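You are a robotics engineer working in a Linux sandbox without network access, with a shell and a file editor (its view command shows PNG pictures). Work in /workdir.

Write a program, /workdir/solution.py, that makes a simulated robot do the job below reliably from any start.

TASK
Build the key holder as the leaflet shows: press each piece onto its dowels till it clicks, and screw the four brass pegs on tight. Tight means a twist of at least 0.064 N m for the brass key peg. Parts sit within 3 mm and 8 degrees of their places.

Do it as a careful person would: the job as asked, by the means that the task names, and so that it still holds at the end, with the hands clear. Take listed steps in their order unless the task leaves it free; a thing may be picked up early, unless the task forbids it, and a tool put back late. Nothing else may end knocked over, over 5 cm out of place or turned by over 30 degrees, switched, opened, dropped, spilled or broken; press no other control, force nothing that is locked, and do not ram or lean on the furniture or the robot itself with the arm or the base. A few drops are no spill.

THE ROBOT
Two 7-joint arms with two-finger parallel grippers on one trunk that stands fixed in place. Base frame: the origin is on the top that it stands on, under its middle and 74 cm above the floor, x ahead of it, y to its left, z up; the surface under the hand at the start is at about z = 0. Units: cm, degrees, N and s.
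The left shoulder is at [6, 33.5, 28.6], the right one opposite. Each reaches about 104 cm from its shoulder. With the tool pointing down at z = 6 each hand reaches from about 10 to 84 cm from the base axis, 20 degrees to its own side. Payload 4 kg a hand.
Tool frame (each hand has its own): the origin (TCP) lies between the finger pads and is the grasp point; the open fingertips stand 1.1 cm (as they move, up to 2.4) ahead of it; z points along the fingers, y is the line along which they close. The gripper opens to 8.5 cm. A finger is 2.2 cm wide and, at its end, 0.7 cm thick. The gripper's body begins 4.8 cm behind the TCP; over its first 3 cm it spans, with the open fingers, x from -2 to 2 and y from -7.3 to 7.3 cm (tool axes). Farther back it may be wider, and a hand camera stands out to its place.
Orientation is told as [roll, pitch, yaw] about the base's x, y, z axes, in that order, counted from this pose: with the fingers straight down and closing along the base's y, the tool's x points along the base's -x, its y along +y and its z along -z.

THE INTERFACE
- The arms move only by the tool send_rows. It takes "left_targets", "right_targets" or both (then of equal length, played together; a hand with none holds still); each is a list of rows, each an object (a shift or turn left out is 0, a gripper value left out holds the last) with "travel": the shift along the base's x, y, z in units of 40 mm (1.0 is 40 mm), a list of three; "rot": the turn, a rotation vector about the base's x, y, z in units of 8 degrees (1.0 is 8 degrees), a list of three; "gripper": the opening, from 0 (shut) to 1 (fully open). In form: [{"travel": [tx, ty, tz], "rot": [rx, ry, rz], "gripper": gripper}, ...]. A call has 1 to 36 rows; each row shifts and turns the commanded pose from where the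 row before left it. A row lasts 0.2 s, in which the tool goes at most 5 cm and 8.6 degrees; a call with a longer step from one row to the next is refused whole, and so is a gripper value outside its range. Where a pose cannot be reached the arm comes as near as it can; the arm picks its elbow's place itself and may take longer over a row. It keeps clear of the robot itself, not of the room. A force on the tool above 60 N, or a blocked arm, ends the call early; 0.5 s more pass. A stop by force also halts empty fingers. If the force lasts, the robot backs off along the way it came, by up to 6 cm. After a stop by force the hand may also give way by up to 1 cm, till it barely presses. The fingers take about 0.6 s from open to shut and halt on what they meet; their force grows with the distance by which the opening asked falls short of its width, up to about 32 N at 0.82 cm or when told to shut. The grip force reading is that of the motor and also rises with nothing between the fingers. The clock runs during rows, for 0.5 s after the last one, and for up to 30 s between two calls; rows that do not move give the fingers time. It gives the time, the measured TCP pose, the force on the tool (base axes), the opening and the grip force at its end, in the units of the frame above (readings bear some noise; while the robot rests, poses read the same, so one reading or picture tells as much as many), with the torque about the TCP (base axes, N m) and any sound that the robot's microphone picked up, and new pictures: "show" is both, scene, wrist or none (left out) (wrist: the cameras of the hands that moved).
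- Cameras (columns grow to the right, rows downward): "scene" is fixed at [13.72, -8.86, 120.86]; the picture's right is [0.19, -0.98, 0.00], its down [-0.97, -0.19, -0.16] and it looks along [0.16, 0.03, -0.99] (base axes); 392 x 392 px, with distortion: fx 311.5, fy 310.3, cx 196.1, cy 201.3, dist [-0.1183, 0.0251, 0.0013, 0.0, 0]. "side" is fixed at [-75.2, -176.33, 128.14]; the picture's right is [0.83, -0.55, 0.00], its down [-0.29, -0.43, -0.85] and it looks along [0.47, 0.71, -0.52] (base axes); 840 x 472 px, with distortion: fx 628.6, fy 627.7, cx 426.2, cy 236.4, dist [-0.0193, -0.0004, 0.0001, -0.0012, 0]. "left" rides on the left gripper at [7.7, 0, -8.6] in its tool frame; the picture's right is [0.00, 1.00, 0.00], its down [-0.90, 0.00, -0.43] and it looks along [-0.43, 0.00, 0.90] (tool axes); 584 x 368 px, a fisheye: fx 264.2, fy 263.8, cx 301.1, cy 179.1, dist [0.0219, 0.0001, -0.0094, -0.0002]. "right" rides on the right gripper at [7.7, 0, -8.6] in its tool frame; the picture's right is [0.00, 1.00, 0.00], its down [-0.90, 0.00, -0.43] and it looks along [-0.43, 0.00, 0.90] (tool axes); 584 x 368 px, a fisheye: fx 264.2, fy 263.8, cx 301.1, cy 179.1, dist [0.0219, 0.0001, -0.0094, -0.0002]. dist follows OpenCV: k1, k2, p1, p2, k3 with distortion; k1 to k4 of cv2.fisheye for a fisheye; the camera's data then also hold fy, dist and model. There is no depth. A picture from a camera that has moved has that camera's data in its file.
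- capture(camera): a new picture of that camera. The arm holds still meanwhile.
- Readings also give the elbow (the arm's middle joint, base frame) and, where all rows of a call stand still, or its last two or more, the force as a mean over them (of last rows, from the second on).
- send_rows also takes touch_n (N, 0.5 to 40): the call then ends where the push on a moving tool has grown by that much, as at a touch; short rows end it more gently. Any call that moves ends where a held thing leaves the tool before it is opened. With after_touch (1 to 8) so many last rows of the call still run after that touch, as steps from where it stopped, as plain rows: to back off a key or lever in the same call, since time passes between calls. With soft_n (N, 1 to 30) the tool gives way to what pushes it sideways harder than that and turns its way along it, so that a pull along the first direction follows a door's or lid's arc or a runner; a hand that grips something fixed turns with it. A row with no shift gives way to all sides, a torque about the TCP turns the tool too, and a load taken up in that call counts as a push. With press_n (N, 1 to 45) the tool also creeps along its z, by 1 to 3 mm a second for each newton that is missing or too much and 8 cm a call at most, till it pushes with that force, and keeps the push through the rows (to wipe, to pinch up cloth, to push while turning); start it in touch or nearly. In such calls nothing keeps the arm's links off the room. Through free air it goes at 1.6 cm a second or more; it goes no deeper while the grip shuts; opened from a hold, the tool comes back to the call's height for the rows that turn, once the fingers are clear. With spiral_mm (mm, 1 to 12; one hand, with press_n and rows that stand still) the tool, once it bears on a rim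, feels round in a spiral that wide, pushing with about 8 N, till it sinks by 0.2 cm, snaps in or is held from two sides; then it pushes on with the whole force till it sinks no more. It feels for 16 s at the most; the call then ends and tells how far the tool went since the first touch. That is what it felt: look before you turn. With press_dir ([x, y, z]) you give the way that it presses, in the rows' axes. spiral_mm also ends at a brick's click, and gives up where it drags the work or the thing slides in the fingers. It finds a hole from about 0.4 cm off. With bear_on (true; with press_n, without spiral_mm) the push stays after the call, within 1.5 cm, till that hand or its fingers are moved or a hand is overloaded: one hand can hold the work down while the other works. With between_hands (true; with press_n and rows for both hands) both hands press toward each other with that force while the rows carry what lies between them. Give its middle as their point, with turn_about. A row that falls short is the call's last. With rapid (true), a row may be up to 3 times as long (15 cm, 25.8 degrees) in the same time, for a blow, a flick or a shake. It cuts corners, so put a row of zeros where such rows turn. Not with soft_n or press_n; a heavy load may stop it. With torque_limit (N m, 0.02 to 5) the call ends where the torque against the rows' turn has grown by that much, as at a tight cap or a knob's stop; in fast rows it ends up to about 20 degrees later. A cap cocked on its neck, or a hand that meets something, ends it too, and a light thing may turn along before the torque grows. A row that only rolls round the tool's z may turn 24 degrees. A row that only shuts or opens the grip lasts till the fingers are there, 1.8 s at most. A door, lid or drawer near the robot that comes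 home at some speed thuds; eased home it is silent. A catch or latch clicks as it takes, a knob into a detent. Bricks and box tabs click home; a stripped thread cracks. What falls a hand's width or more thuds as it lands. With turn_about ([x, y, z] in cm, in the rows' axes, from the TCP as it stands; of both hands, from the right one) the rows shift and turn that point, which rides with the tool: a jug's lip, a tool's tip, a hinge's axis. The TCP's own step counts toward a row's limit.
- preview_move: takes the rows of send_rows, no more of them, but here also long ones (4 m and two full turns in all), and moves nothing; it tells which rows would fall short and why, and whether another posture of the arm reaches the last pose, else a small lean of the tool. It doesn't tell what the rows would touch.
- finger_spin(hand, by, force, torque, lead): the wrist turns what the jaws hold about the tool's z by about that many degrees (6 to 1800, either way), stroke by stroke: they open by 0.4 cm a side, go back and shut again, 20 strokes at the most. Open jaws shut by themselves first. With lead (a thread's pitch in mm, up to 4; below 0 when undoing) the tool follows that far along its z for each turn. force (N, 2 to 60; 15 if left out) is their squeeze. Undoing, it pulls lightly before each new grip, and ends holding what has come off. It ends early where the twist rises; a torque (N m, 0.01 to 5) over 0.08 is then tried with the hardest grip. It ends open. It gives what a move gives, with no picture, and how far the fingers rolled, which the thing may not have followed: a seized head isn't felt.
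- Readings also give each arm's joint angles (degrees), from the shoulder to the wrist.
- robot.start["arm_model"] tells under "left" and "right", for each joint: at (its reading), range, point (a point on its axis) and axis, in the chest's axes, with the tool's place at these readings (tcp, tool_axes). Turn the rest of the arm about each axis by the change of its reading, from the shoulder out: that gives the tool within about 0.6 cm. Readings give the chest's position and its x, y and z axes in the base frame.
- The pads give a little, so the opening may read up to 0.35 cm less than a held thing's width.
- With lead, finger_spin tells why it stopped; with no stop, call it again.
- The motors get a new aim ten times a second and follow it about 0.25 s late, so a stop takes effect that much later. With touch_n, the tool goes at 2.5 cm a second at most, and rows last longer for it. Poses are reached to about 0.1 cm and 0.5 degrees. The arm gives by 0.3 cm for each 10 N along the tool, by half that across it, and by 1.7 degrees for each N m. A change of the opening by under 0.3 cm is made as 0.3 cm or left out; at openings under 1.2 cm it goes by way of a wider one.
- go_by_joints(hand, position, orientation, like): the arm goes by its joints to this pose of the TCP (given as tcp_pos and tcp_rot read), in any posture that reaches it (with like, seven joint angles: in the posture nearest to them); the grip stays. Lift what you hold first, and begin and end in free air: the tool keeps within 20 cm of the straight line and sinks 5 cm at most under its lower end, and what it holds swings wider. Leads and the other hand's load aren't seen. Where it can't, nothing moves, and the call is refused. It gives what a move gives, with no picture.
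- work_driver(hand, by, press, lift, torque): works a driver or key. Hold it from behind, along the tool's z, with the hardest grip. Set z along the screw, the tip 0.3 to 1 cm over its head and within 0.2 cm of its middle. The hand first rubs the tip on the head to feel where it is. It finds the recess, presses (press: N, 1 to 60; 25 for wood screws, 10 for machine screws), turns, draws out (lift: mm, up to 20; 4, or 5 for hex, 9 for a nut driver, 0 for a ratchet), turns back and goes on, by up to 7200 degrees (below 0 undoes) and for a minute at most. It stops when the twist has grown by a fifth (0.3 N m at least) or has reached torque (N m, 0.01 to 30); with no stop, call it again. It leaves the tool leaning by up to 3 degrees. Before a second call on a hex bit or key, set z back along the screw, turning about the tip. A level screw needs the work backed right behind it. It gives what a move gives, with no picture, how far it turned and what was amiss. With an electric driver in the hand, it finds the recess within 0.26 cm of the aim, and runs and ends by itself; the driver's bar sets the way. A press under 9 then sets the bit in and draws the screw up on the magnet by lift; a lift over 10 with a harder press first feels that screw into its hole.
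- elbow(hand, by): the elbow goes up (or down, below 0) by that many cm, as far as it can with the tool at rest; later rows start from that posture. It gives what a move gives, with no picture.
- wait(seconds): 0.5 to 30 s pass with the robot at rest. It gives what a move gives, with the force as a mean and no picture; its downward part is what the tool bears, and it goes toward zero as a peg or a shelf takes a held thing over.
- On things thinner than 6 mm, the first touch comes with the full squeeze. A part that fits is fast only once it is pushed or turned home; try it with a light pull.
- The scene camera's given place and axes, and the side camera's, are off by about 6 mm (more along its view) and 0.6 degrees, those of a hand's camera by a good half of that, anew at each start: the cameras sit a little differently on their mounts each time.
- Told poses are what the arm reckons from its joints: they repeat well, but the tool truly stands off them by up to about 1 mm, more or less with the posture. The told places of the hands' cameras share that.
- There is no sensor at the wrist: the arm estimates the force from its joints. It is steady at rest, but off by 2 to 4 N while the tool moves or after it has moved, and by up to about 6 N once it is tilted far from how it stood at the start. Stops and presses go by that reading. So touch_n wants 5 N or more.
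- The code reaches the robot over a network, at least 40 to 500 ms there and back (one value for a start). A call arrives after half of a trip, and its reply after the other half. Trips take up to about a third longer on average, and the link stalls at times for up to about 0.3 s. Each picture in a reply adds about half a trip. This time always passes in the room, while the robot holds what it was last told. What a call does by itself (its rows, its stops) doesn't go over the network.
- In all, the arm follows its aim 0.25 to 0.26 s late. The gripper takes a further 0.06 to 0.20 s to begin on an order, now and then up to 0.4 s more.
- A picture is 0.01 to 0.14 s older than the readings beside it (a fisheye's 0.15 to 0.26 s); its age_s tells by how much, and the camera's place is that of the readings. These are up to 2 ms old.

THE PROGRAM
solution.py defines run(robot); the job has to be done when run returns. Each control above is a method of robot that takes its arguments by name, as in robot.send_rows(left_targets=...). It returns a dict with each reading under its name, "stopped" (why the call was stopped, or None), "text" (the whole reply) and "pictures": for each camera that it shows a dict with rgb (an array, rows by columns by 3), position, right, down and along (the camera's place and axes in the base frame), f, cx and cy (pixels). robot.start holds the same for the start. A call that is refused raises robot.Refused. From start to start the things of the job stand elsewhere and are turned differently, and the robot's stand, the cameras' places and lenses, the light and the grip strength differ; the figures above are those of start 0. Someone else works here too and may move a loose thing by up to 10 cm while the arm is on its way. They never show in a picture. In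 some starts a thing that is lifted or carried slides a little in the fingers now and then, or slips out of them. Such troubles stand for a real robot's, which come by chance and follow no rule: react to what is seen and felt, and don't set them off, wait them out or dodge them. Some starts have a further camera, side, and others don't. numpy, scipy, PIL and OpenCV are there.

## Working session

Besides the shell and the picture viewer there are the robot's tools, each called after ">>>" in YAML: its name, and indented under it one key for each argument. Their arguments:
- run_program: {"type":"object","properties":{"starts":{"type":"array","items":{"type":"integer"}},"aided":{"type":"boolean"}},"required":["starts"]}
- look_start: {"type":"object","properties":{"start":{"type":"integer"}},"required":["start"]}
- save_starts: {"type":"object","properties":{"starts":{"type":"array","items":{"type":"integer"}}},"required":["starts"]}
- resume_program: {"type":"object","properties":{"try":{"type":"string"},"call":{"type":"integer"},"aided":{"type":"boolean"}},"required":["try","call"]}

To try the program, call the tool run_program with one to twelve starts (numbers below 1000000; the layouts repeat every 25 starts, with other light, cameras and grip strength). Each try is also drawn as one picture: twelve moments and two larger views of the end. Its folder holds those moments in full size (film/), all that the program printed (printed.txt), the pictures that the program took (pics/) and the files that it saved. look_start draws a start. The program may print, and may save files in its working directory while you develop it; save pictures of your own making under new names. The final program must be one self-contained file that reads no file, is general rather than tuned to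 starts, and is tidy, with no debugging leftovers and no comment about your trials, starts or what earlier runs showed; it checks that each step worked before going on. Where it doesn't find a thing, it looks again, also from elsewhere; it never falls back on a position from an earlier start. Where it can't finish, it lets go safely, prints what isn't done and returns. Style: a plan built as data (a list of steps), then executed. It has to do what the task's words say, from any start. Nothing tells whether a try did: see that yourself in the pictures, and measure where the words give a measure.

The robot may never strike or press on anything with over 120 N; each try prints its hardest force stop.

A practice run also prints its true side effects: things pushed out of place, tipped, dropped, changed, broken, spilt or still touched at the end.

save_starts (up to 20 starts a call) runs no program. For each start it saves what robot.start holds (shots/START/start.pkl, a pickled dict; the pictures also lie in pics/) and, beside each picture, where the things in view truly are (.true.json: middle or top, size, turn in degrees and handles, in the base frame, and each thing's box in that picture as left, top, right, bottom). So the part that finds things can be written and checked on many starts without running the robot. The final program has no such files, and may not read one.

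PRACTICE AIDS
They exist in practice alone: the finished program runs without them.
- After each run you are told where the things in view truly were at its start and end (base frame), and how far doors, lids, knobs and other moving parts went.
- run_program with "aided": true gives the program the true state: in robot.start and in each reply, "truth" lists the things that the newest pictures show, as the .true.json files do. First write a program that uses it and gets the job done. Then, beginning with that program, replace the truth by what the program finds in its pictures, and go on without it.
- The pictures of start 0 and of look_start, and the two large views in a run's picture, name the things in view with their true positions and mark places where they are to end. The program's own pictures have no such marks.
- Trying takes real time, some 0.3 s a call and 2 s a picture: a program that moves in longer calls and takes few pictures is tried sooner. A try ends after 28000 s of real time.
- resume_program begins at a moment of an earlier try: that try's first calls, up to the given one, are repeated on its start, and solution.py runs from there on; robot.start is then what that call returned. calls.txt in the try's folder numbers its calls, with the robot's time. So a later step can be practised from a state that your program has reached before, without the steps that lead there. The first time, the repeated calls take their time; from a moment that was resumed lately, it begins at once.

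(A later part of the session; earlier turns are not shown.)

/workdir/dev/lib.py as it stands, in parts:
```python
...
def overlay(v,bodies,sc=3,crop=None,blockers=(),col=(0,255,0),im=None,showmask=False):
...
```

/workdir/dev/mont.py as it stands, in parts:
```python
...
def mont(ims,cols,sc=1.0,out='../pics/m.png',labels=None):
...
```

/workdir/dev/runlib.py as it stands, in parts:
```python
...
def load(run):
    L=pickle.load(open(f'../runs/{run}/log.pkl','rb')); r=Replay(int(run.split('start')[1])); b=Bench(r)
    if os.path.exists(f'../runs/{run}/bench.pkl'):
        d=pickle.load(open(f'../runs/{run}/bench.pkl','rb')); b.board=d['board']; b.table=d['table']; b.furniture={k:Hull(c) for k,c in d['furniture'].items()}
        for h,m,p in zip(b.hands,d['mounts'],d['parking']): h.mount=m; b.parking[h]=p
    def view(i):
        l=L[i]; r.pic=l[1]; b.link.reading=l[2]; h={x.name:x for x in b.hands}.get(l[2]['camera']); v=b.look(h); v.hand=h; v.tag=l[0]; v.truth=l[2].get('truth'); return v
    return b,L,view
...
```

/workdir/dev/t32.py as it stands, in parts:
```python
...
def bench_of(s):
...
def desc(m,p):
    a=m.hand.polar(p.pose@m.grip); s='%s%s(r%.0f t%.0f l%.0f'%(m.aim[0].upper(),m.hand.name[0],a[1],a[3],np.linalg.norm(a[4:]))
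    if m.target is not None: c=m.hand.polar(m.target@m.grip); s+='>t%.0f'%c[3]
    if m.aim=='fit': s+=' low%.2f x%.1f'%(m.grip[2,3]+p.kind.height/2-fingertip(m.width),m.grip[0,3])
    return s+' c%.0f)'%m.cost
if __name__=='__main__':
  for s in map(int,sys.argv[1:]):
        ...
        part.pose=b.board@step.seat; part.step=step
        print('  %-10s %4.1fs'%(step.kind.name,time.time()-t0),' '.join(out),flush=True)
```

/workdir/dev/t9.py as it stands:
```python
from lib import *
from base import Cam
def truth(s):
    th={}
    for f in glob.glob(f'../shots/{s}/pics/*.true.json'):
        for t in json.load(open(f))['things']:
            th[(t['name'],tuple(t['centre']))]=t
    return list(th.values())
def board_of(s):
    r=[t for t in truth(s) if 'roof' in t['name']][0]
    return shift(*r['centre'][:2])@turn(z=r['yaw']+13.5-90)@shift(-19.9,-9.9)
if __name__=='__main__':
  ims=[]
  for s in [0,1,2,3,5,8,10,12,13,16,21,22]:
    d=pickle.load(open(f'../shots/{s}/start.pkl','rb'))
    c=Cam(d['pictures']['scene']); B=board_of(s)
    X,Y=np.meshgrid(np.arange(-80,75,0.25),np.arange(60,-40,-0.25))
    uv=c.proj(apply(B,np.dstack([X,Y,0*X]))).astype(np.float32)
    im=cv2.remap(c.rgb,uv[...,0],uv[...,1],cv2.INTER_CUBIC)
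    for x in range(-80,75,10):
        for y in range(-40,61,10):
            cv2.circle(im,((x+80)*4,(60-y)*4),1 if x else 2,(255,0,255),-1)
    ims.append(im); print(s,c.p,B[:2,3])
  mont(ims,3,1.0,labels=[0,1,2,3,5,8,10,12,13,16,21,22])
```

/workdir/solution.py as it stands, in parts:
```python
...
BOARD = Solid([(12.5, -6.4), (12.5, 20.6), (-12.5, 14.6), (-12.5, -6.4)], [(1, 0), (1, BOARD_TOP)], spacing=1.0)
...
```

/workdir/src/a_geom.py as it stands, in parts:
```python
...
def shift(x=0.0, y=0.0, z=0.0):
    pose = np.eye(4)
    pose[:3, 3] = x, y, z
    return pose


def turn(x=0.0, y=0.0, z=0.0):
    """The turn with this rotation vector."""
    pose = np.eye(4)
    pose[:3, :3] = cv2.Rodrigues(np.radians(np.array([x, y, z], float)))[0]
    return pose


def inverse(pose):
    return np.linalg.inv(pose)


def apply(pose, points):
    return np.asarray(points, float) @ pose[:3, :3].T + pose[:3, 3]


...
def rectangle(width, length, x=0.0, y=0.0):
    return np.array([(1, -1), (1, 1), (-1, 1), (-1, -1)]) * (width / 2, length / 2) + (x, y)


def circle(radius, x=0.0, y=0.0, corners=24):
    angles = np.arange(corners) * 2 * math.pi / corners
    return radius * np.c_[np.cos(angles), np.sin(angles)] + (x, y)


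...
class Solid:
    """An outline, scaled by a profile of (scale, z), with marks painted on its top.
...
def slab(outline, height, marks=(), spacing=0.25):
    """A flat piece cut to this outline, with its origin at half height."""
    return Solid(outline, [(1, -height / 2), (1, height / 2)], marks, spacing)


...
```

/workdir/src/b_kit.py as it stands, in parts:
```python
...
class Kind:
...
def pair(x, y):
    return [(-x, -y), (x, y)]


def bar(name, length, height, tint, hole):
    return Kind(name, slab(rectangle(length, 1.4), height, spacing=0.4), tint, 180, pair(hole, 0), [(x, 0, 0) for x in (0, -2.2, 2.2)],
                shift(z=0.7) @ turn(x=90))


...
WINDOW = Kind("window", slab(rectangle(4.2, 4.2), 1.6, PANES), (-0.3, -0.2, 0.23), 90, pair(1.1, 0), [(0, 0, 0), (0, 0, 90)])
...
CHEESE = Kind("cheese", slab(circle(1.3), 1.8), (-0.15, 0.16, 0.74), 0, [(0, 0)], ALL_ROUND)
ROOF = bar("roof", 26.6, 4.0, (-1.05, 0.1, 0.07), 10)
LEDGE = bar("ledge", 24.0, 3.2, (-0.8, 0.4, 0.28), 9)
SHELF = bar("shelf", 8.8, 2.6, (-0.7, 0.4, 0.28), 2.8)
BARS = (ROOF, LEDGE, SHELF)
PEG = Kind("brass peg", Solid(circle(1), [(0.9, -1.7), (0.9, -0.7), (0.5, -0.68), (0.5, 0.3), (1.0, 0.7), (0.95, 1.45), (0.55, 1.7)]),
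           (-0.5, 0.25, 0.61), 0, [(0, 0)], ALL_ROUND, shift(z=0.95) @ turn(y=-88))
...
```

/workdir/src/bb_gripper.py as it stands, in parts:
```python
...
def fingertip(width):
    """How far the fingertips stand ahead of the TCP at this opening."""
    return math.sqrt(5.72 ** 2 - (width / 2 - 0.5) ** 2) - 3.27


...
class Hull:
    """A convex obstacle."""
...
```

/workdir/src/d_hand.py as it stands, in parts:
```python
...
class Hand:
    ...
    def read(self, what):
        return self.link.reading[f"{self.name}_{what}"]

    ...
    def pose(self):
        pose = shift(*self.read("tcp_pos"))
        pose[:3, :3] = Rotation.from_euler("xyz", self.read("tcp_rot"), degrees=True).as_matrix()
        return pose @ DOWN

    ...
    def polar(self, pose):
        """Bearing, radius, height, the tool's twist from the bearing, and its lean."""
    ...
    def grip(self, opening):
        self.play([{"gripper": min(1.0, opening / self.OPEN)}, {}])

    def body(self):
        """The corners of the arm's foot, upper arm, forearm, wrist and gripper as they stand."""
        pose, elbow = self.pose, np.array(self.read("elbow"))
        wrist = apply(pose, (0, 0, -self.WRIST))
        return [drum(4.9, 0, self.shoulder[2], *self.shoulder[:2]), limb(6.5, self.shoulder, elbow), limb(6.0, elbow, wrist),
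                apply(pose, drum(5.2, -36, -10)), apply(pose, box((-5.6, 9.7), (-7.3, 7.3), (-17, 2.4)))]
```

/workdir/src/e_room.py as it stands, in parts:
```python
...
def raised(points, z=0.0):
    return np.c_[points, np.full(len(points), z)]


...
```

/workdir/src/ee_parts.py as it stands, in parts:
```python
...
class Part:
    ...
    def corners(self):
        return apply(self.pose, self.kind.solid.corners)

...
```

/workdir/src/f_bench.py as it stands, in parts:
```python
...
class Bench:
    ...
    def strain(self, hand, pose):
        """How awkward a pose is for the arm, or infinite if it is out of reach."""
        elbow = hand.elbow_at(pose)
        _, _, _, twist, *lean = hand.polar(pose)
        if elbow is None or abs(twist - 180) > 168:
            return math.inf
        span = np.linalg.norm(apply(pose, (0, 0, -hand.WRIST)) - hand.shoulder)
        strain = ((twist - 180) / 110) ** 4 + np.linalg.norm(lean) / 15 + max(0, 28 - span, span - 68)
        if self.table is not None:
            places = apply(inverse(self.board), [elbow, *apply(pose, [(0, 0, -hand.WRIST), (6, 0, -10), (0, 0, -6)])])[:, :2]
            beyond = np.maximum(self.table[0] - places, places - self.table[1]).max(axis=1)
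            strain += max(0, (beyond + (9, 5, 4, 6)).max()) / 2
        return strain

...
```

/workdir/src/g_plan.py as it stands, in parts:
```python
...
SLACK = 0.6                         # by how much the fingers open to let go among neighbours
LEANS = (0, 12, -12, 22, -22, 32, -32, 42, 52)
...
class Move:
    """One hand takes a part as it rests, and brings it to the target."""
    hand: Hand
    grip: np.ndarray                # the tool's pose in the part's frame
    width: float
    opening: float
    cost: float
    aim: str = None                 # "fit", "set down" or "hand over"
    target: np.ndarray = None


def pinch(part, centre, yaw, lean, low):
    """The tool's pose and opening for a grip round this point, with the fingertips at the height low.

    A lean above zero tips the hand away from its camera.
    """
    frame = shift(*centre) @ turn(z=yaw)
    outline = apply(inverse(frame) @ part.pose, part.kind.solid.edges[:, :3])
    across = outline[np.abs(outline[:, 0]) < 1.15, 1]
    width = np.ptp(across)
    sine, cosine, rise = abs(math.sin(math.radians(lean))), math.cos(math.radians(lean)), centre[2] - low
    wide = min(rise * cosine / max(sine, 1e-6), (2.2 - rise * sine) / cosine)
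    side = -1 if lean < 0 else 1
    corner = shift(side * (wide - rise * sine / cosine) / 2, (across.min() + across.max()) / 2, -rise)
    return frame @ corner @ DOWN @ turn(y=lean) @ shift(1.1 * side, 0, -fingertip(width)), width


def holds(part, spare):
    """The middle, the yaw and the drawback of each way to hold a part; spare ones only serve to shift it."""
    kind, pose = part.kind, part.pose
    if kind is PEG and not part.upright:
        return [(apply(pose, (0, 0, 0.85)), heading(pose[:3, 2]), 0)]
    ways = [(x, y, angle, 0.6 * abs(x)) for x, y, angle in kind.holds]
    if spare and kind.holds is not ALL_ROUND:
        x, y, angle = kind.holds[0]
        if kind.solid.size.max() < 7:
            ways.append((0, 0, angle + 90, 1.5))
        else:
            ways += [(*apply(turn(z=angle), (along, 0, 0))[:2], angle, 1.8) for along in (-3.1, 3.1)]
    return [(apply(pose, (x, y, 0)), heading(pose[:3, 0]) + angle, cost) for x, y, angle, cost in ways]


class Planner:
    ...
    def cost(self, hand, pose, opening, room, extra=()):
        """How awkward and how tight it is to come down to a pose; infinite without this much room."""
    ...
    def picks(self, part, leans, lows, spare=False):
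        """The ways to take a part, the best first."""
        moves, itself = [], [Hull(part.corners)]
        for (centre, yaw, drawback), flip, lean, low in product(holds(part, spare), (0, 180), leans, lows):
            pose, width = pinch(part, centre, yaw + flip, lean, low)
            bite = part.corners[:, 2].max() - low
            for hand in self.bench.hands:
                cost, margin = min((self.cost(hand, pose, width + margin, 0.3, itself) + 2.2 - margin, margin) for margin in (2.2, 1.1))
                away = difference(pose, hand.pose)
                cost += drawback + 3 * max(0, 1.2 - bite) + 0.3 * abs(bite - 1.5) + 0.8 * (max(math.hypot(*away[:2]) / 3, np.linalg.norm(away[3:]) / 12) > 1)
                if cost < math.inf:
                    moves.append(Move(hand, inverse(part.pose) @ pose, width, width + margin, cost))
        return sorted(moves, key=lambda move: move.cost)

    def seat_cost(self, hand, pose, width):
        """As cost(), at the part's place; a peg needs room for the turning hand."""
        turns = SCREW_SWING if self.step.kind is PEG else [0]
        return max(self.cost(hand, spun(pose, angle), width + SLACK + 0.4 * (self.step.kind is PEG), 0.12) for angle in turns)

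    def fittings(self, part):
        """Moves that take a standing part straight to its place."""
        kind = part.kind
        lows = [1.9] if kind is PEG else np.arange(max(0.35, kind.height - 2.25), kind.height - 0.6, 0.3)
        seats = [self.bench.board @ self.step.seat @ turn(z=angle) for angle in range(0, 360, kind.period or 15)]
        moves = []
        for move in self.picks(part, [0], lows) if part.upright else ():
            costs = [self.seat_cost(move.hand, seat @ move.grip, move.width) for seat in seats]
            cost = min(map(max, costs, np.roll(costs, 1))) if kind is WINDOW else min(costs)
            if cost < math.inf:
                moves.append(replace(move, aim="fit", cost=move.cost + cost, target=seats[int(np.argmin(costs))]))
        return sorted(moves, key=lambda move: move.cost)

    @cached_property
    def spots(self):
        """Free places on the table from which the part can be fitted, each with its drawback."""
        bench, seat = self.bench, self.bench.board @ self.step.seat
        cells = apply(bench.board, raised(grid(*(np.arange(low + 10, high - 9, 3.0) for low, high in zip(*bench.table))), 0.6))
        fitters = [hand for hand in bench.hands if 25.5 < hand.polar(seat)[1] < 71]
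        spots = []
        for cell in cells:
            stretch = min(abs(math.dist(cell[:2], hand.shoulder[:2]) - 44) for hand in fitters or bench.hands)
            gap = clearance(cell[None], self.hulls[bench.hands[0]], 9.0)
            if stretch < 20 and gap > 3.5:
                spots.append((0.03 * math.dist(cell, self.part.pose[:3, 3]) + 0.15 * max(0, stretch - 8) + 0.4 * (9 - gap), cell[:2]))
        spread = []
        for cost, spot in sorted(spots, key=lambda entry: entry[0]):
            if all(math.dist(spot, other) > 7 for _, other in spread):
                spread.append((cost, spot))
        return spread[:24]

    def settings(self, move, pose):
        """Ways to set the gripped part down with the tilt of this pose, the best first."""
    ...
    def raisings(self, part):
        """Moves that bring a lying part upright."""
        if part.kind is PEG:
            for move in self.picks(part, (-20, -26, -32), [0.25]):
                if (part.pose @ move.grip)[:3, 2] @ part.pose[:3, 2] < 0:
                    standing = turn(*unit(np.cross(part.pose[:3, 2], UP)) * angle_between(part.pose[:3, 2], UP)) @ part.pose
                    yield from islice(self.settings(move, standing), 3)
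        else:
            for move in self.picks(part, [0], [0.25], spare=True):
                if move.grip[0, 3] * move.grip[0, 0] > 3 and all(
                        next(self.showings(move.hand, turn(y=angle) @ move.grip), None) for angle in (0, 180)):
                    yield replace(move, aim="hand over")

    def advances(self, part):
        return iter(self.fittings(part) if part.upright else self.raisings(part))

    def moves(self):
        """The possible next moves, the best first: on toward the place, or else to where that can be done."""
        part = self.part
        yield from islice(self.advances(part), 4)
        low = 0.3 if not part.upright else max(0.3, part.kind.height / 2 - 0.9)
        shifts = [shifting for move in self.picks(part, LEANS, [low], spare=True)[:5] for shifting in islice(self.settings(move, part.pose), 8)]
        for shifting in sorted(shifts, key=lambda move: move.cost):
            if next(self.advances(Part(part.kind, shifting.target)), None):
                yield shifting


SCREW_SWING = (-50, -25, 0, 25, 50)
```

View /workdir/runs/007_start0/film.png

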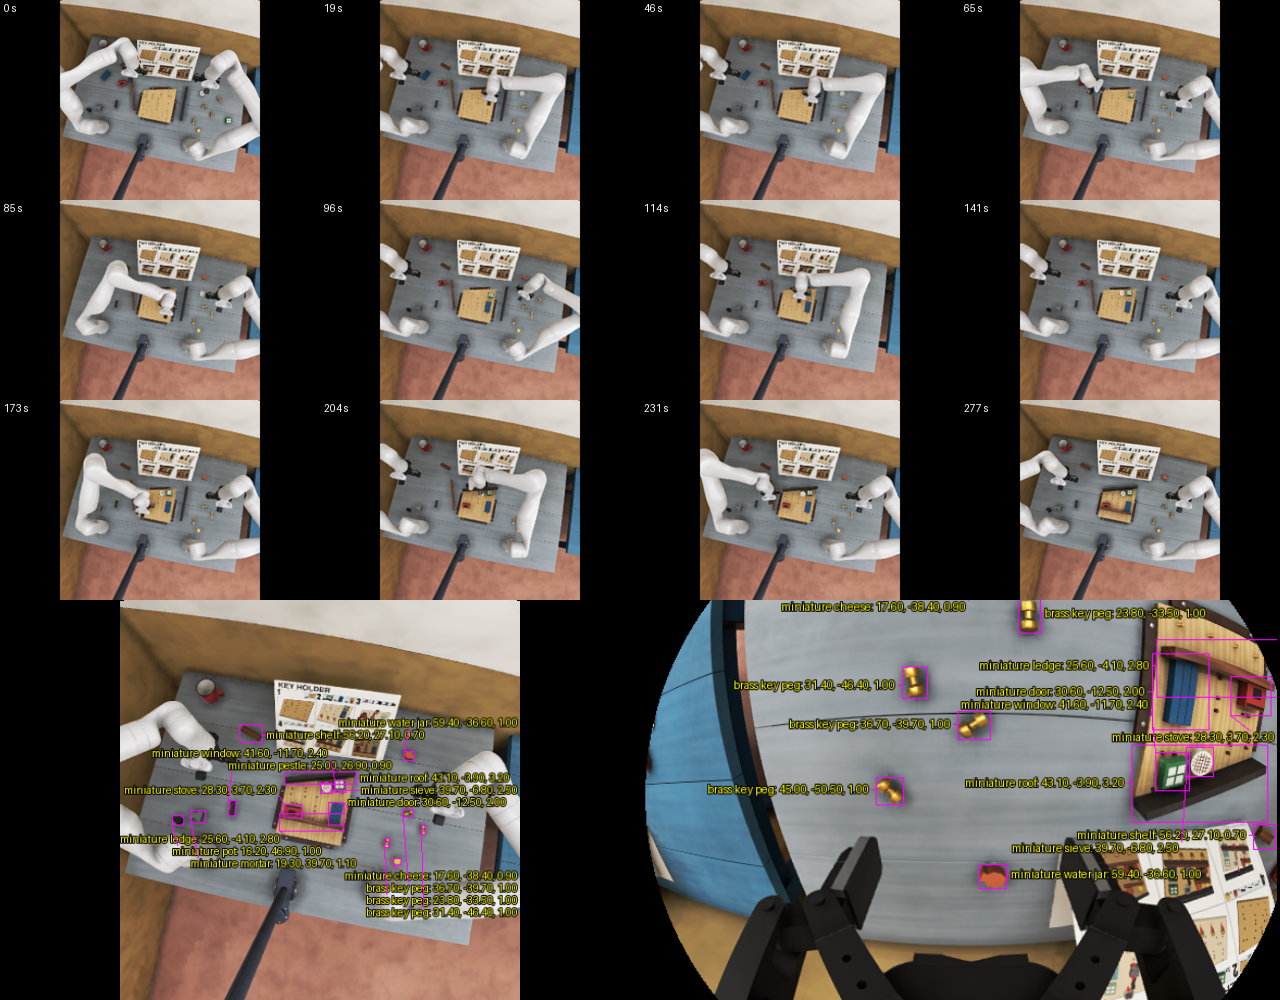

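```bash
cd /workdir && python - <<'E'
import re
p='src/g_plan.py'; s=open(p).read()
s=s.replace('''    sine, cosine, rise = abs(math.sin(math.radians(lean))), math.cos(math.radians(lean)), centre[2] - low
    wide = min(rise * cosine / max(sine, 1e-6), (2.2 - rise * sine) / cosine)
    side = -1 if lean < 0 else 1
    corner = shift(side * (wide - rise * sine / cosine) / 2, (across.min() + across.max()) / 2, -rise)
''','''    sine, cosine, rise = abs(math.sin(math.radians(lean))), math.cos(math.radians(lean)), max(0.3, centre[2] - low)
    wide = min(rise * cosine / max(sine, 1e-6), (2.2 - rise * sine) / cosine)
    side = -1 if lean < 0 else 1
    corner = shift(side * (wide - rise * sine / cosine) / 2, (across.min() + across.max()) / 2, low - centre[2])
''')
s=s.replace("ways = [(x, y, angle, 0.6 * abs(x)) for x, y, angle in kind.holds]","ways = [(x, y, angle, 0.3 * abs(x)) for x, y, angle in kind.holds]")
s=s.replace("""            bite = part.corners[:, 2].max() - low
""","""            bite = part.corners[:, 2].max() - low
            drawback += max(0, apply(inverse(pose), part.corners)[:, 0].max() - CAMERA[0] - 1.5)
""")
open(p,'w').write(s)
p='src/b_kit.py'; s=open(p).read()
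s=s.replace('''def bar(name, length, height, tint, hole):
    return Kind(name, slab(rectangle(length, 1.4), height, spacing=0.4), tint, 180, pair(hole, 0), [(x, 0, 0) for x in (0, -2.2, 2.2)],
                shift(z=0.7) @ turn(x=90))
''','''def bar(name, length, height, tint, hole, offsets):
    holds = [(x, 0, 0) for x in sorted({0, *offsets, *(-x for x in offsets)})]
    return Kind(name, slab(rectangle(length, 1.4), height, spacing=0.4), tint, 180, pair(hole, 0), holds, shift(z=0.7) @ turn(x=90))
''')
s=s.replace("0.07), 10)","0.07), 10, [4.3])").replace("0.28), 9)","0.28), 9, [3.15, 4.1])").replace("0.28), 2.8)","0.28), 2.8, [2.2])")
open(p,'w').write(s)
E
cd dev && python t32.py 0 22
```

```text
layout 0
  window      0.1s Fr(r36 t213 l0>t212 low0.35 x0.0 c1)
  door        0.1s Fl(r41 t142 l0>t241 low0.35 x0.0 c1)
  brass peg   1.5s Sr(r33 t221 l20>t228 c8) Fr(r40 t181 l0>t173 low1.90 x-0.0 c1)
  brass peg   1.1s Sr(r42 t294 l20>t229 c8) Fr(r41 t182 l0>t185 low1.90 x0.0 c1)
  brass peg   0.9s Sr(r19 t178 l20>t237 c8) Fr(r45 t175 l0>t180 low1.90 x0.0 c1)
  brass peg   1.3s Sr(r30 t144 l20>t117 c9) Fl(r46 t180 l0>t176 low1.90 x0.0 c1)
  sieve       0.6s Fr(r40 t156 l0>t175 low0.35 x-0.0 c1)
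  pestle      0.1s Fr(r63 t249 l0>t226 low0.65 x0.0 c1)
  pot         0.5s Sl(r18 t189 l22>t185 c5) Fl(r36 t185 l0>t138 low0.65 x-0.0 c1)
  mortar      0.5s Sr(r72 t171 l12>t176 c3) Fr(r49 t176 l0>t51 low0.65 x0.0 c3)
  stove       0.1s Fl(r37 t210 l0>t232 low0.65 x0.0 c1)
  roof        0.5s Fl(r66 t239 l0>t151 low2.35 x4.3 c2)
  ledge       0.9s Fr(r59 t220 l0>t149 low1.55 x3.1 c2)
  shelf       0.9s Hl(r51 t253 l0 c3) Fr(r61 t176 l0>t140 low1.25 x2.2 c2)
  water jar   0.0s Fr(r54 t285 l0>t227 low0.65 x0.0 c2)
  cheese      2.4s Sl(r72 t138 l12>t205 c3) Fl(r52 t235 l0>t221 low0.35 x-0.0 c2)
layout 22
  window      0.1s Fr(r37 t181 l0>t222 low0.35 x0.0 c1)
  door        0.4s Sl(r9 t292 l52>t234 c15) Fl(r37 t229 l0>t252 low0.35 x-0.0 c1)
  brass peg   1.3s Sr(r23 t233 l20>t242 c9) Fr(r40 t180 l0>t217 low1.90 x-0.0 c1)
  brass peg   4.6s Sr(r22 t162 l12>t147 c3) Sr(r36 t326 l20>t240 c11) !!!NONE at [ 30.276 -61.143]
  brass peg   2.2s Sr(r18 t162 l20>t227 c8) Fr(r38 t180 l0>t153 low1.90 x0.0 c1)
  brass peg   2.5s Sl(r72 t191 l12>t123 c4) Sl(r49 t303 l20>t128 c9) Fl(r57 t175 l0>t173 low1.90 x0.0 c1)
  sieve       0.5s Fr(r26 t171 l0>t185 low0.35 x0.0 c3)
  pestle      0.1s Fr(r60 t151 l0>t238 low0.65 x0.0 c2)
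  pot         0.1s Fl(r37 t136 l0>t151 low0.65 x-0.0 c1)
  mortar      0.1s Fl(r35 t139 l0>t249 low0.65 x-0.0 c1)
  stove       0.1s Fl(r36 t177 l0>t246 low0.65 x0.0 c1)
  roof        0.3s Fl(r62 t247 l0>t159 low2.35 x4.3 c2)
  ledge       0.6s Fr(r48 t254 l0>t164 low1.85 x3.1 c3)
  shelf       0.9s Hr(r62 t154 l0 c3) Fl(r39 t186 l0>t149 low1.25 x2.2 c2)
  water jar   0.1s Fr(r41 t95 l0>t238 low0.65 x0.0 c1)
  cheese      0.7s Fr(r28 t185 l0>t242 low0.35 x0.0 c2)
```

```bash
cd /workdir && python - <<'E'
p='src/g_plan.py'; s=open(p).read()
a=s.index('    def seat_cost('); b=s.index('    @cached_property\n    def spots')
s=s[:a]+'''    def fittings(self, part):
        """Moves that take a standing part straight to its place.

        The hand needs room to swing there: to screw a peg on, or to try the window the other way round.
        """
        kind, pitch = part.kind, part.kind.period or 15
        lows = [1.9] if kind is PEG else np.arange(max(0.35, kind.height - 2.25), kind.height - 0.6, 0.3)
        seats = [self.bench.board @ self.step.seat @ turn(z=-angle) for angle in range(0, 360, pitch)]
        moves = []
        for move in self.picks(part, [0], lows) if part.upright else ():
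            costs = [self.cost(move.hand, seat @ move.grip, move.width + SLACK + 0.4 * (kind is PEG), 0.12) for seat in seats]
            for swing, drawback in {WINDOW: [(90, 0)], PEG: [(120, 0), (60, 2), (30, 4)]}.get(kind, [(0, 0)]):
                worst = np.max([np.roll(costs, -count) for count in range(swing // pitch + 1)], axis=0)
                if worst.min() < math.inf:
                    moves.append(replace(move, aim="fit", cost=move.cost + worst.min() + drawback, target=seats[worst.argmin()], swing=swing))
        return sorted(moves, key=lambda move: move.cost)

'''+s[b:]
s=s.replace("    target: np.ndarray = None\n","    target: np.ndarray = None\n    swing: int = 0                  # how far the hand can turn clockwise at the target\n")
s=s.replace('''

SCREW_SWING = (-50, -25, 0, 25, 50)
''','')
s=s.replace("spots.append((0.03 * math.dist(cell, self.part.pose[:3, 3]) + 0.15 * max(0, stretch - 8) + 0.4 * (9 - gap), cell[:2]))",
 "cramped = 0.15 * max(0, stretch - 8) + 0.4 * (9 - gap) + 0.25 * max(0, 16 - cell[0])\n                spots.append((0.03 * math.dist(cell, self.part.pose[:3, 3]) + cramped, cell[:2]))")
s=s.replace("""                    yield from islice(self.settings(move, standing), 3)
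""","""                    settings = islice(self.settings(move, standing), 12)
                    yield from islice((each for each in settings if self.fittings(Part(PEG, each.target))), 2)
""")
a=s.index('    def moves(self):')
s=s[:a]+'''    def moves(self):
        """The possible next moves, the best first: on toward the place, or else to where that is easier."""
        part = self.part
        direct = list(islice(self.advances(part), 4))
        bearable = 6 if part.upright else 14
        yield from (move for move in direct if move.cost < bearable)
        low = 0.3 if not part.upright else max(0.3, part.kind.height / 2 - 0.9)
        shifts = [shifting for move in self.picks(part, LEANS, [low], spare=True)[:5] for shifting in islice(self.settings(move, part.pose), 8)]
        for shifting in sorted(shifts, key=lambda move: move.cost):
            following = next(self.advances(Part(part.kind, shifting.target)), None)
            if following and following.cost + 2 < min((move.cost for move in direct), default=math.inf):
                yield shifting
        yield from (move for move in direct if move.cost >= bearable)
'''
open(p,'w').write(s)
p='src/f_bench.py'; s=open(p).read()
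s=s.replace("""        _, _, _, twist, *lean = hand.polar(pose)
""","""        bearing, _, _, twist, *lean = hand.polar(pose)
""")
s=s.replace("""        if self.table is not None:
            places""","""        strain += max(0, -hand.side * bearing - 60) / 8
        if self.table is not None:
            places""")
open(p,'w').write(s)
p='dev/t32.py'; s=open(p).read()
s=s.replace("""    if m.aim=='fit': s+=' low%.2f x%.1f'%(m.grip[2,3]+p.kind.height/2-fingertip(m.width),m.grip[0,3])
""","""    if m.aim=='fit': s+=' low%.2f x%.1f'%(m.grip[2,3]+p.kind.height/2-fingertip(m.width),m.grip[0,3])+(' sw%d'%m.swing if p.kind is PEG else '')
    if m.aim=='set down': s+=' @%.0f,%.0f'%tuple(m.target[:2,3])
""")
s=s.replace("        print('  %-10s %4.1fs'","        if os.environ.get('ALL') or len(out)>1+(step.kind in (PEG,SHELF)) or 'NO' in out[-1] or m.cost>4 or time.time()-t0>4: print('  %-10s %4.1fs'")
open(p,'w').write(s)
E
cd dev && (python t32.py 0 1 2 3 4 5 6 7 8 9 10 11 12 > /tmp/a.txt 2>&1 & python t32.py 13 14 15 16 17 18 19 20 21 22 23 24 > /tmp/b.txt 2>&1; wait; cat /tmp/a.txt /tmp/b.txt | cut -c1-170)
```

```text
layout 0
  pot         0.5s Sl(r18 t189 l22>t185 @38,50 c5) Fl(r36 t185 l0>t138 low0.65 x-0.0 c1)
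  mortar      0.6s Sr(r72 t171 l12>t180 @44,-34 c7) Fr(r36 t180 l0>t51 low0.65 x0.0 c3)
  cheese      2.3s Sr(r13 t173 l32>t182 @40,-43 c6) Fr(r36 t167 l0>t232 low0.35 x0.0 c2)
layout 1
  window      0.6s Sr(r22 t193 l12>t191 @46,-56 c3) Fr(r46 t191 l0>t128 low0.35 x0.0 c1)
  pot         0.5s Sl(r11 t204 l32>t180 @38,49 c7) Fl(r36 t180 l0>t313 low0.65 x0.0 c3)
  stove       0.6s Sl(r18 t199 l22>t169 @41,43 c4) Fl(r36 t169 l0>t227 low0.65 x0.0 c1)
layout 2
  brass peg   3.2s Sr(r42 t175 l0>t205 @44,-29 c1) Sr(r39 t205 l20>t222 @55,-41 c9) Fr(r50 t175 l0>t113 low1.90 x0.0 sw120 c2)
  pestle      0.2s !!!NONE at [22.  17.6]
  water jar   0.6s Sr(r21 t185 l12>t170 @37,-50 c3) Fr(r36 t170 l0>t231 low0.65 x0.0 c1)
layout 3
  door        0.7s Sl(r16 t247 l32>t158 @35,57 c7) Fl(r38 t158 l0>t235 low0.35 x0.0 c1)
  sieve       3.1s Sl(r67 t275 l22>t281 @41,-24 c9) Fl(r67 t206 l0>t175 low0.35 x0.0 c1)
  pot         0.6s Sl(r23 t205 l12>t191 @41,48 c3) Fl(r38 t191 l0>t306 low0.65 x0.0 c3)
  stove       0.7s Sl(r23 t179 l12>t154 @26,63 c3) Fl(r36 t154 l0>t40 low0.65 x-0.0 c3)
  cheese      3.1s Sr(r10 t184 l32>t213 @17,-18 c7) Fl(r52 t189 l0>t209 low0.35 x-0.0 c4)
layout 4
  window      0.1s Fl(r70 t208 l0>t226 low0.35 x-0.0 c5)
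  brass peg   2.8s Sr(r21 t176 l12>t161 @40,-51 c4) Sr(r37 t340 l20>t223 @40,-51 c13) Fr(r39 t176 l0>t117 low1.90 x0.0 sw120 c2)
  stove       0.6s Sl(r22 t231 l12>t162 @26,63 c4) Fl(r36 t162 l0>t220 low0.65 x-0.0 c1)
  water jar   0.1s Fl(r61 t317 l0>t215 low0.65 x0.0 c5)
layout 5
  stove       0.7s Sl(r30 t122 l0>t181 @38,-9 c3) Fr(r40 t269 l0>t250 low0.65 x0.0 c3)
  shelf       2.3s Sl(r23 t216 l12>t166 @20,66 c4) Hl(r39 t166 l0 c3) Fl(r47 t114 l0>t103 low1.25 x2.2 c3)
layout 6
  brass peg   2.8s Sl(r60 t199 l22>t171 @50,-24 c8) Sr(r45 t252 l20>t217 @56,-30 c7) Fr(r50 t186 l0>t122 low1.90 x0.0 sw120 c1)
  mortar      0.5s Sl(r22 t184 l12>t181 @34,57 c3) Fl(r36 t181 l0>t50 low0.65 x0.0 c3)
  stove       0.6s Sl(r19 t192 l22>t183 @40,45 c4) Fl(r36 t183 l0>t42 low0.65 x-0.0 c3)
  water jar   0.6s Sr(r23 t172 l12>t176 @41,-42 c4) Fr(r36 t267 l0>t234 low0.65 x0.0 c1)
  cheese      2.2s Sr(r21 t185 l12>t167 @38,-51 c3) Fr(r37 t211 l0>t237 low0.35 x0.0 c2)
layout 7
  brass peg   3.3s Sr(r32 t221 l12>t177 @41,-9 c7) Sl(r55 t90 l20>t209 @41,-9 c9) Fr(r42 t177 l0>t118 low1.90 x-0.0 sw120 c3)
  stove       0.7s Sl(r43 t154 l0>t166 @41,-9 c3) Fr(r42 t279 l0>t250 low0.65 x0.0 c3)
  ledge       1.7s Hl(r28 t158 l0 c2) Fr(r40 t201 l0>t161 low1.55 x-3.2 c3)
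  shelf       2.0s Sl(r19 t123 l22>t174 @22,66 c5) Hl(r40 t175 l0 c3) Fr(r32 t213 l0>t154 low1.25 x-2.2 c3)
layout 8
  brass peg   2.7s Sr(r17 t218 l22>t123 @20,-66 c5) Sr(r35 t302 l20>t246 @20,-66 c8) Fr(r36 t184 l0>t120 low1.90 x-0.0 sw120 c1)
  brass peg   2.2s Sr(r22 t158 l12>t285 @43,24 c6) Sl(r37 t324 l20>t228 @49,30 c10) Fl(r43 t181 l0>t239 low1.90 x0.0 sw120 c3)
  ledge       2.4s Hl(r29 t212 l0 c2) Fr(r60 t206 l0>t144 low1.55 x3.1 c2)
layout 9
  window      0.1s Fl(r67 t284 l0>t231 low0.35 x-0.0 c5)
  sieve       1.8s Sr(r23 t177 l12>t170 @35,-56 c3) Fr(r37 t170 l0>t209 low0.35 x0.0 c1)
  pot         0.6s Sl(r14 t179 l32>t165 @37,55 c6) Fl(r38 t165 l0>t314 low0.65 x0.0 c3)
  stove       0.7s Sr(r59 t211 l0>t178 @44,-41 c7) Fr(r39 t178 l0>t62 low0.65 x-0.0 c2)
layout 10
  window      0.1s Fr(r46 t207 l0>t99 low0.35 x-0.0 c6)
  brass peg   4.1s Sr(r43 t238 l12>t240 @39,-19 c13) Sr(r37 t240 l20>t245 @39,-19 c8) Fr(r36 t212 l0>t114 low1.90 x0.0 sw120 c2)
  brass peg   3.3s Sl(r42 t101 l42>t189 @39,-19 c14) Sr(r36 t73 l20>t254 @39,-19 c8) Fr(r36 t206 l0>t117 low1.90 x0.0 sw120 c2)
  pestle      0.6s Sl(r72 t239 l12>t184 @47,65 c4) Fl(r52 t184 l0>t159 low0.65 x-0.0 c1)
  water jar   0.9s Sl(r34 t242 l0>t165 @27,-3 c5) Fl(r41 t255 l0>t154 low0.65 x0.0 c1)
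  cheese      0.8s Fl(r44 t173 l0>t148 low0.35 x0.0 c5)
layout 11
  sieve       1.9s Sr(r16 t174 l22>t156 @34,-56 c4) Fr(r37 t156 l0>t180 low0.35 x-0.0 c1)
  pot         0.0s Fr(r69 t172 l0>t149 low0.65 x0.0 c4)
  mortar      0.1s Fr(r63 t294 l0>t235 low0.65 x0.0 c5)
  stove       0.1s Fl(r48 t338 l0>t227 low0.95 x-0.0 c5)
  water jar   0.8s Sl(r60 t162 l12>t170 @41,-23 c6) Fr(r36 t84 l0>t231 low0.65 x0.0 c1)
layout 12
  window      0.7s Sr(r17 t207 l22>t186 @40,-44 c5) Fr(r36 t186 l0>t128 low0.35 x0.0 c1)
  brass peg   2.1s Sr(r12 t194 l32>t209 @40,-44 c6) Sr(r35 t30 l20>t236 @46,-50 c14) Fr(r44 t174 l0>t116 low1.90 x-0.0 sw120 c2)
  brass peg   3.2s Sr(r23 t238 l12>t203 @40,-44 c4) Sl(r83 t25 l32>t168 @49,-41 c12) Fr(r44 t180 l0>t124 low1.90 x0.0 sw120 c1)
  pot         0.6s Sl(r25 t121 l12>t195 @38,49 c3) Fl(r36 t195 l0>t313 low0.65 x0.0 c3)
  stove       0.5s Sl(r16 t154 l22>t184 @38,49 c5) Fl(r36 t184 l0>t227 low0.65 x0.0 c1)
  cheese      2.2s Sr(r24 t176 l12>t186 @34,-56 c3) Fr(r36 t186 l0>t235 low0.35 x-0.0 c2)
layout 13
  brass peg   2.0s Sl(r48 t210 l0>t171 @54,39 c7) Sl(r50 t172 l20>t140 @54,39 c9) Fl(r48 t186 l0>t238 low1.90 x0.0 sw120 c3)
  ledge       2.4s Hl(r32 t106 l0 c2) Fl(r63 t234 l0>t154 low1.55 x4.1 c3)
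layout 14
  brass peg   3.0s Sr(r16 t193 l22>t190 @41,-29 c5) Sl(r70 t58 l20>t204 @55,-44 c10) Fr(r51 t186 l0>t119 low1.90 x0.0 sw120 c1)
  pestle      0.1s Fr(r52 t239 l0>t231 low0.65 x-0.0 c4)
  pot         0.6s Sl(r24 t136 l12>t165 @35,55 c3) Fl(r37 t165 l0>t133 low0.65 x0.0 c1)
  water jar   0.6s Sr(r21 t198 l12>t174 @40,-44 c3) Fr(r36 t174 l0>t51 low0.65 x-0.0 c3)
layout 15
  window      0.6s Sr(r20 t161 l22>t148 @31,-56 c5) Fr(r34 t238 l0>t128 low0.35 x0.0 c1)
  brass peg   1.9s Sl(r71 t161 l42>t195 @52,-32 c12) Sr(r48 t220 l20>t222 @52,-32 c8) Fr(r46 t176 l0>t116 low1.90 x0.0 sw120 c2)
  brass peg   2.4s Sr(r25 t134 l12>t207 @52,-32 c3) Sr(r45 t28 l20>t201 @58,-38 c11) Fr(r53 t185 l0>t113 low1.90 x0.0 sw120 c2)
  brass peg   3.3s Sr(r33 t147 l0>t166 @43,-32 c1) Sr(r37 t166 l0>t197 @43,-32 c1) Sl(r74 t46 l20>t226 @43,-32 c10) Fr(r37 t181 l0>t119 low1.90 x0.0 sw120 c1)
layout 16
  brass peg   2.8s Sr(r18 t207 l22>t153 @28,-61 c4) Sr(r34 t332 l20>t256 @37,-61 c14) Fr(r42 t178 l0>t125 low1.90 x-0.0 sw120 c1)
  sieve       2.2s Sr(r57 t254 l12>t194 @44,-34 c4) Fr(r38 t209 l0>t175 low0.35 x0.0 c1)
  pestle      0.7s Sl(r20 t146 l22>t167 @41,26 c4) Fl(r36 t167 l0>t233 low0.65 x0.0 c1)
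  cheese      2.5s Sr(r22 t179 l12>t179 @40,-43 c3) Fr(r36 t179 l0>t232 low0.35 x0.0 c2)
layout 17
  sieve       1.8s Sr(r16 t187 l22>t151 @34,-56 c5) Fr(r37 t151 l0>t180 low0.35 x-0.0 c1)
  pot         0.5s Sr(r65 t262 l0>t190 @50,-29 c5) Fr(r44 t190 l0>t329 low0.65 x0.0 c4)
  mortar      0.6s Sl(r22 t224 l12>t167 @32,58 c4) Fl(r35 t167 l0>t53 low0.65 x-0.0 c3)
  cheese      2.4s Sr(r22 t178 l12>t175 @34,-56 c3) Fr(r37 t175 l0>t235 low0.35 x0.0 c2)
layout 18
  brass peg   2.5s Sr(r25 t169 l12>t161 @35,-56 c3) Sr(r36 t341 l20>t234 @50,-56 c14) Fr(r50 t187 l0>t127 low1.90 x0.0 sw120 c2)
  water jar   0.1s Fl(r65 t201 l0>t42 low0.65 x-0.0 c6)
  cheese      0.8s Fl(r71 t177 l0>t216 low0.35 x0.0 c6)
layout 19
  cheese      0.6s Fl(r68 t198 l0>t215 low0.35 x0.0 c4)
layout 20
  brass peg   1.8s Sr(r23 t136 l12>t150 @40,-45 c3) Sr(r35 t329 l20>t247 @52,-45 c13) Fr(r48 t185 l0>t117 low1.90 x0.0 sw120 c2)
  sieve       1.8s Sr(r23 t181 l12>t187 @37,-51 c3) Fr(r36 t157 l0>t184 low0.35 x0.0 c1)
  pot         0.6s Sl(r21 t229 l22>t193 @38,51 c4) Fl(r37 t193 l0>t126 low0.65 x0.0 c1)
layout 21
  door        0.0s Fr(r48 t223 l0>t213 low0.35 x-0.0 c5)
  brass peg   2.4s Sr(r29 t179 l0>t156 @25,-66 c1) Sr(r37 t335 l20>t249 @25,-66 c11) Fr(r38 t186 l0>t125 low1.90 x0.0 sw120 c2)
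  brass peg   1.9s Sr(r10 t304 l42>t227 @25,-66 c9) Sr(r39 t226 l20>t229 @25,-66 c11) Fr(r38 t182 l0>t120 low1.90 x-0.0 sw120 c1)
layout 22
  door        0.4s Sl(r9 t292 l52>t234 @37,53 c15) Fl(r37 t229 l0>t252 low0.35 x-0.0 c3)
  brass peg   1.2s Sr(r23 t233 l20>t242 @42,-49 c9) Fr(r40 t180 l0>t172 low1.90 x-0.0 sw120 c5)
  brass peg   3.8s Sr(r22 t162 l12>t147 @30,-61 c3) Sr(r36 t326 l20>t240 @30,-61 c11) Fr(r37 t178 l0>t231 low1.90 x0.0 sw60 c6)
  brass peg   1.9s Sl(r72 t191 l12>t180 @55,29 c7) Sr(r78 t57 l32>t238 @55,29 c12) Fl(r49 t180 l0>t233 low1.90 x0.0 sw120 c4)
  ledge       4.8s Sl(r24 t235 l12>t150 @37,17 c6) Fr(r60 t121 l0>t164 low1.55 x-3.2 c4)
layout 23
  mortar      0.7s Sr(r71 t140 l12>t179 @46,28 c6) Fl(r41 t244 l0>t234 low0.65 x-0.0 c1)
  stove       0.5s Sl(r21 t121 l22>t172 @43,49 c5) Fl(r40 t172 l0>t48 low0.65 x0.0 c3)
  ledge       2.0s Hl(r32 t235 l0 c2) Fr(r39 t167 l0>t152 low1.55 x-3.2 c2)
  cheese      2.3s Sr(r16 t183 l22>t181 @41,-44 c5) Fr(r37 t181 l0>t234 low0.35 x0.0 c2)
layout 24
  brass peg   2.7s Sr(r38 t195 l0>t135 @43,-47 c1) Sr(r39 t315 l20>t228 @43,-47 c10) Fr(r40 t181 l0>t124 low1.90 x0.0 sw120 c1)
  stove       0.5s Sl(r19 t127 l22>t183 @35,55 c5) Fl(r37 t183 l0>t227 low0.65 x0.0 c1)
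  cheese      0.3s Fr(r25 t178 l0>t235 low0.95 x0.0 c6)
```

```bash
cd /workdir/dev && cat > t33.py <<'E'
from t32 import *
def top_map(b,title,extra=()):
    S=6; im=np.full((100*S,150*S,3),255,np.uint8)
    px=lambda P:np.c_[(75-P[:,1])*S,(80-P[:,0])*S].astype(np.int32)
    for h in [*b.furniture.values(),*[Hull(x.body()[0]) for x in b.hands]]: cv2.polylines(im,[cv2.convexHull(px(h.corners))],True,(0,0,0))
    for p in b.parts:
        cv2.polylines(im,[cv2.convexHull(px(p.corners))],True,(255,0,0)); cv2.putText(im,p.kind.name[:6],tuple(px(p.pose[None,:3,3])[0].tolist()),0,0.35,(0,0,255))
    for P in extra:
        for q in px(P): cv2.circle(im,tuple(q.tolist()),0,(0,160,0))
    cv2.polylines(im,[px(apply(b.board,raised(rectangle(134,86,0,9))))],True,(120,120,120))
    return im
if __name__=='__main__':
    mont([top_map(bench_of(int(s)),s) for s in sys.argv[1:]],2,0.9,labels=sys.argv[1:])
E
python t33.py 2 10 15 7
```

```text
(no output)
```

View /workdir/pics/m.png

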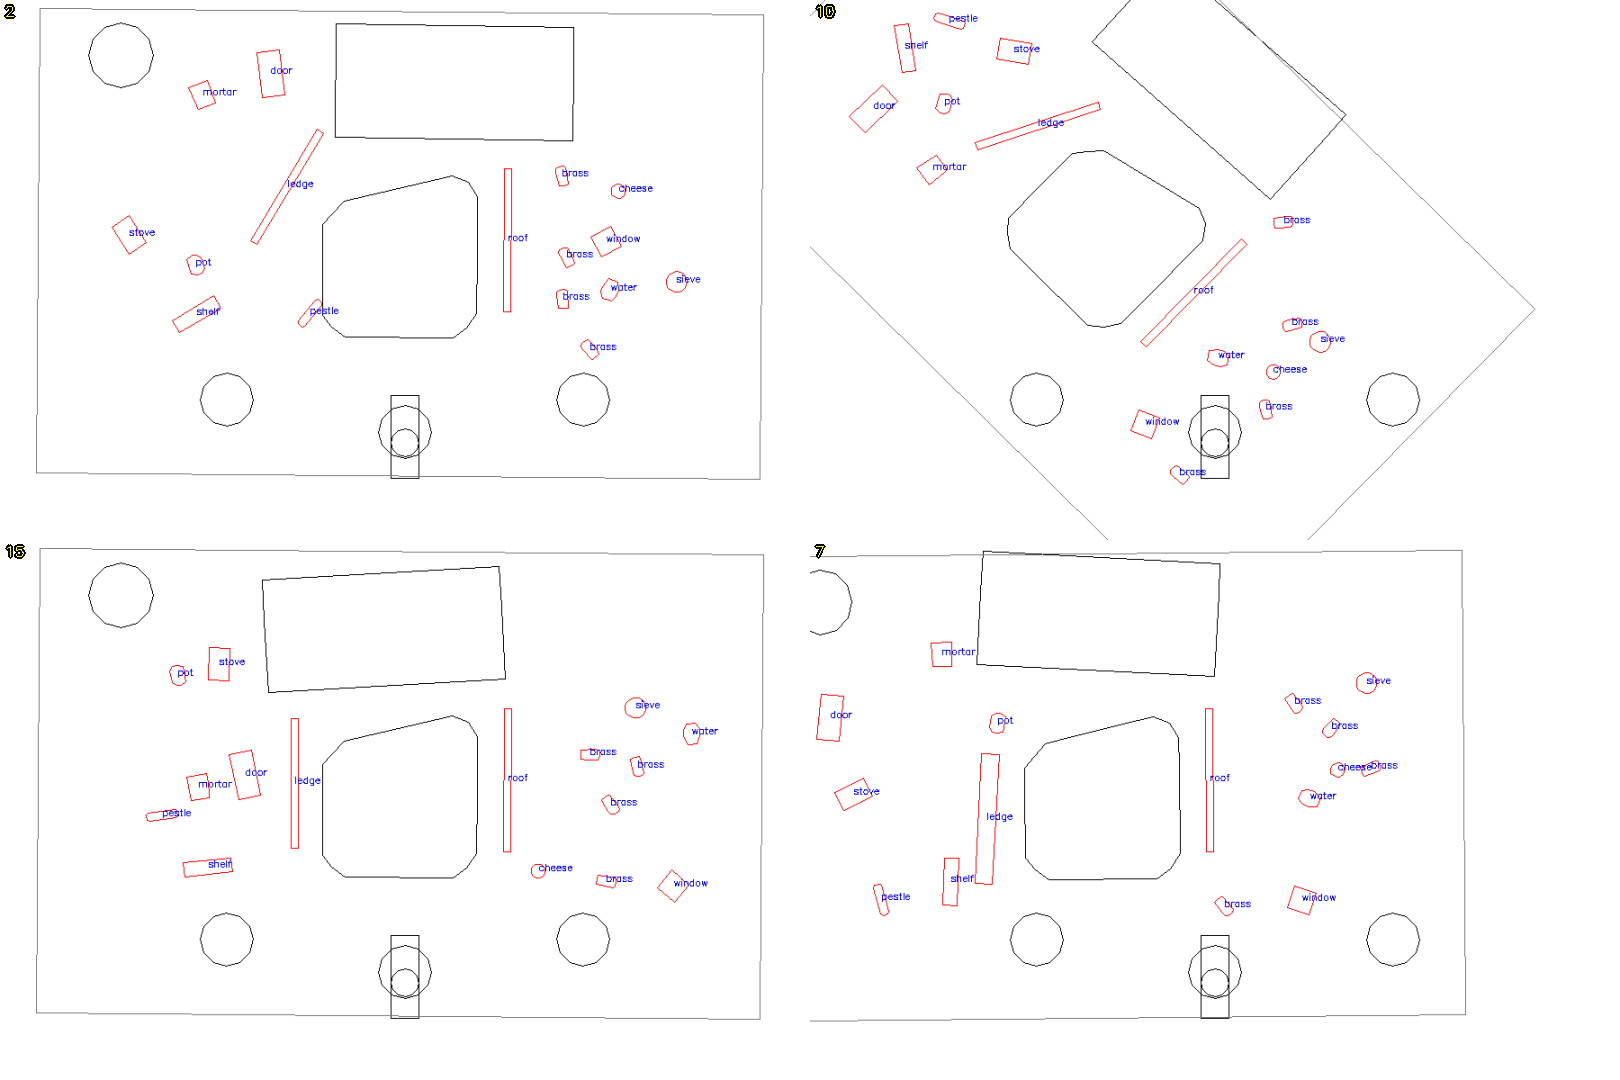

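```bash
cd /workdir && python - <<'E'
p='src/g_plan.py'; s=open(p).read()
s=s.replace('''        x, y, angle = kind.holds[0]
        if kind.solid.size.max() < 7:
            ways.append((0, 0, angle + 90, 1.5))
        else:
            ways += [(*apply(turn(z=angle), (along, 0, 0))[:2], angle, 1.8) for along in (-3.1, 3.1)]
''','''        angle = kind.holds[0][2]
        length = kind.solid.size[angle // 90]
        if length < 7:
            ways.append((0, 0, angle + 90, 1.5))
        if length > 5:
            ways += [(*apply(turn(z=angle), (side * min(3.1, length / 2 - 1.1), 0, 0))[:2], angle, 1.2) for side in (-1, 1)]
''')
open(p,'w').write(s)
p='src/f_bench.py'; s=open(p).read()
s=s.replace("max(0, 28 - span, span - 68)","max(0, 28 - span, 1.5 * (span - 68))")
open(p,'w').write(s)
E
cd dev; python t32.py 2; cat > t34.py <<'E'
from runlib import *
b,L,view=load('011_start16')
ims=[]
for i,l in enumerate(L):
    if l[0]=='bearings' and l[2]['camera']!='scene' and i>3:
        v=view(i); 
        fr=Solid(BOARD.outline+1.8*np.array([(1,-1),(1,1.27),(-1,0.79),(-1,-1)]),[(1,0),(1,0.6)],spacing=1.0)
        ims.append(overlay(v,[(BOARD,b.board),(fr,b.board)],sc=2))
print(len(ims)); mont(ims[:2],1,1.0)
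E
python t34.py
```

```text
layout 2
  brass peg   3.4s Sr(r42 t175 l0>t205 @44,-29 c1) Sr(r39 t205 l20>t222 @55,-41 c9) Fr(r50 t175 l0>t113 low1.90 x0.0 sw120 c2)
  pestle      0.8s Sl(r21 t185 l12>t169 @44,34 c5) Fl(r38 t170 l0>t229 low0.65 x0.0 c1)
  water jar   0.6s Sr(r21 t185 l12>t170 @37,-50 c3) Fr(r36 t170 l0>t231 low0.65 x0.0 c1)
5
```

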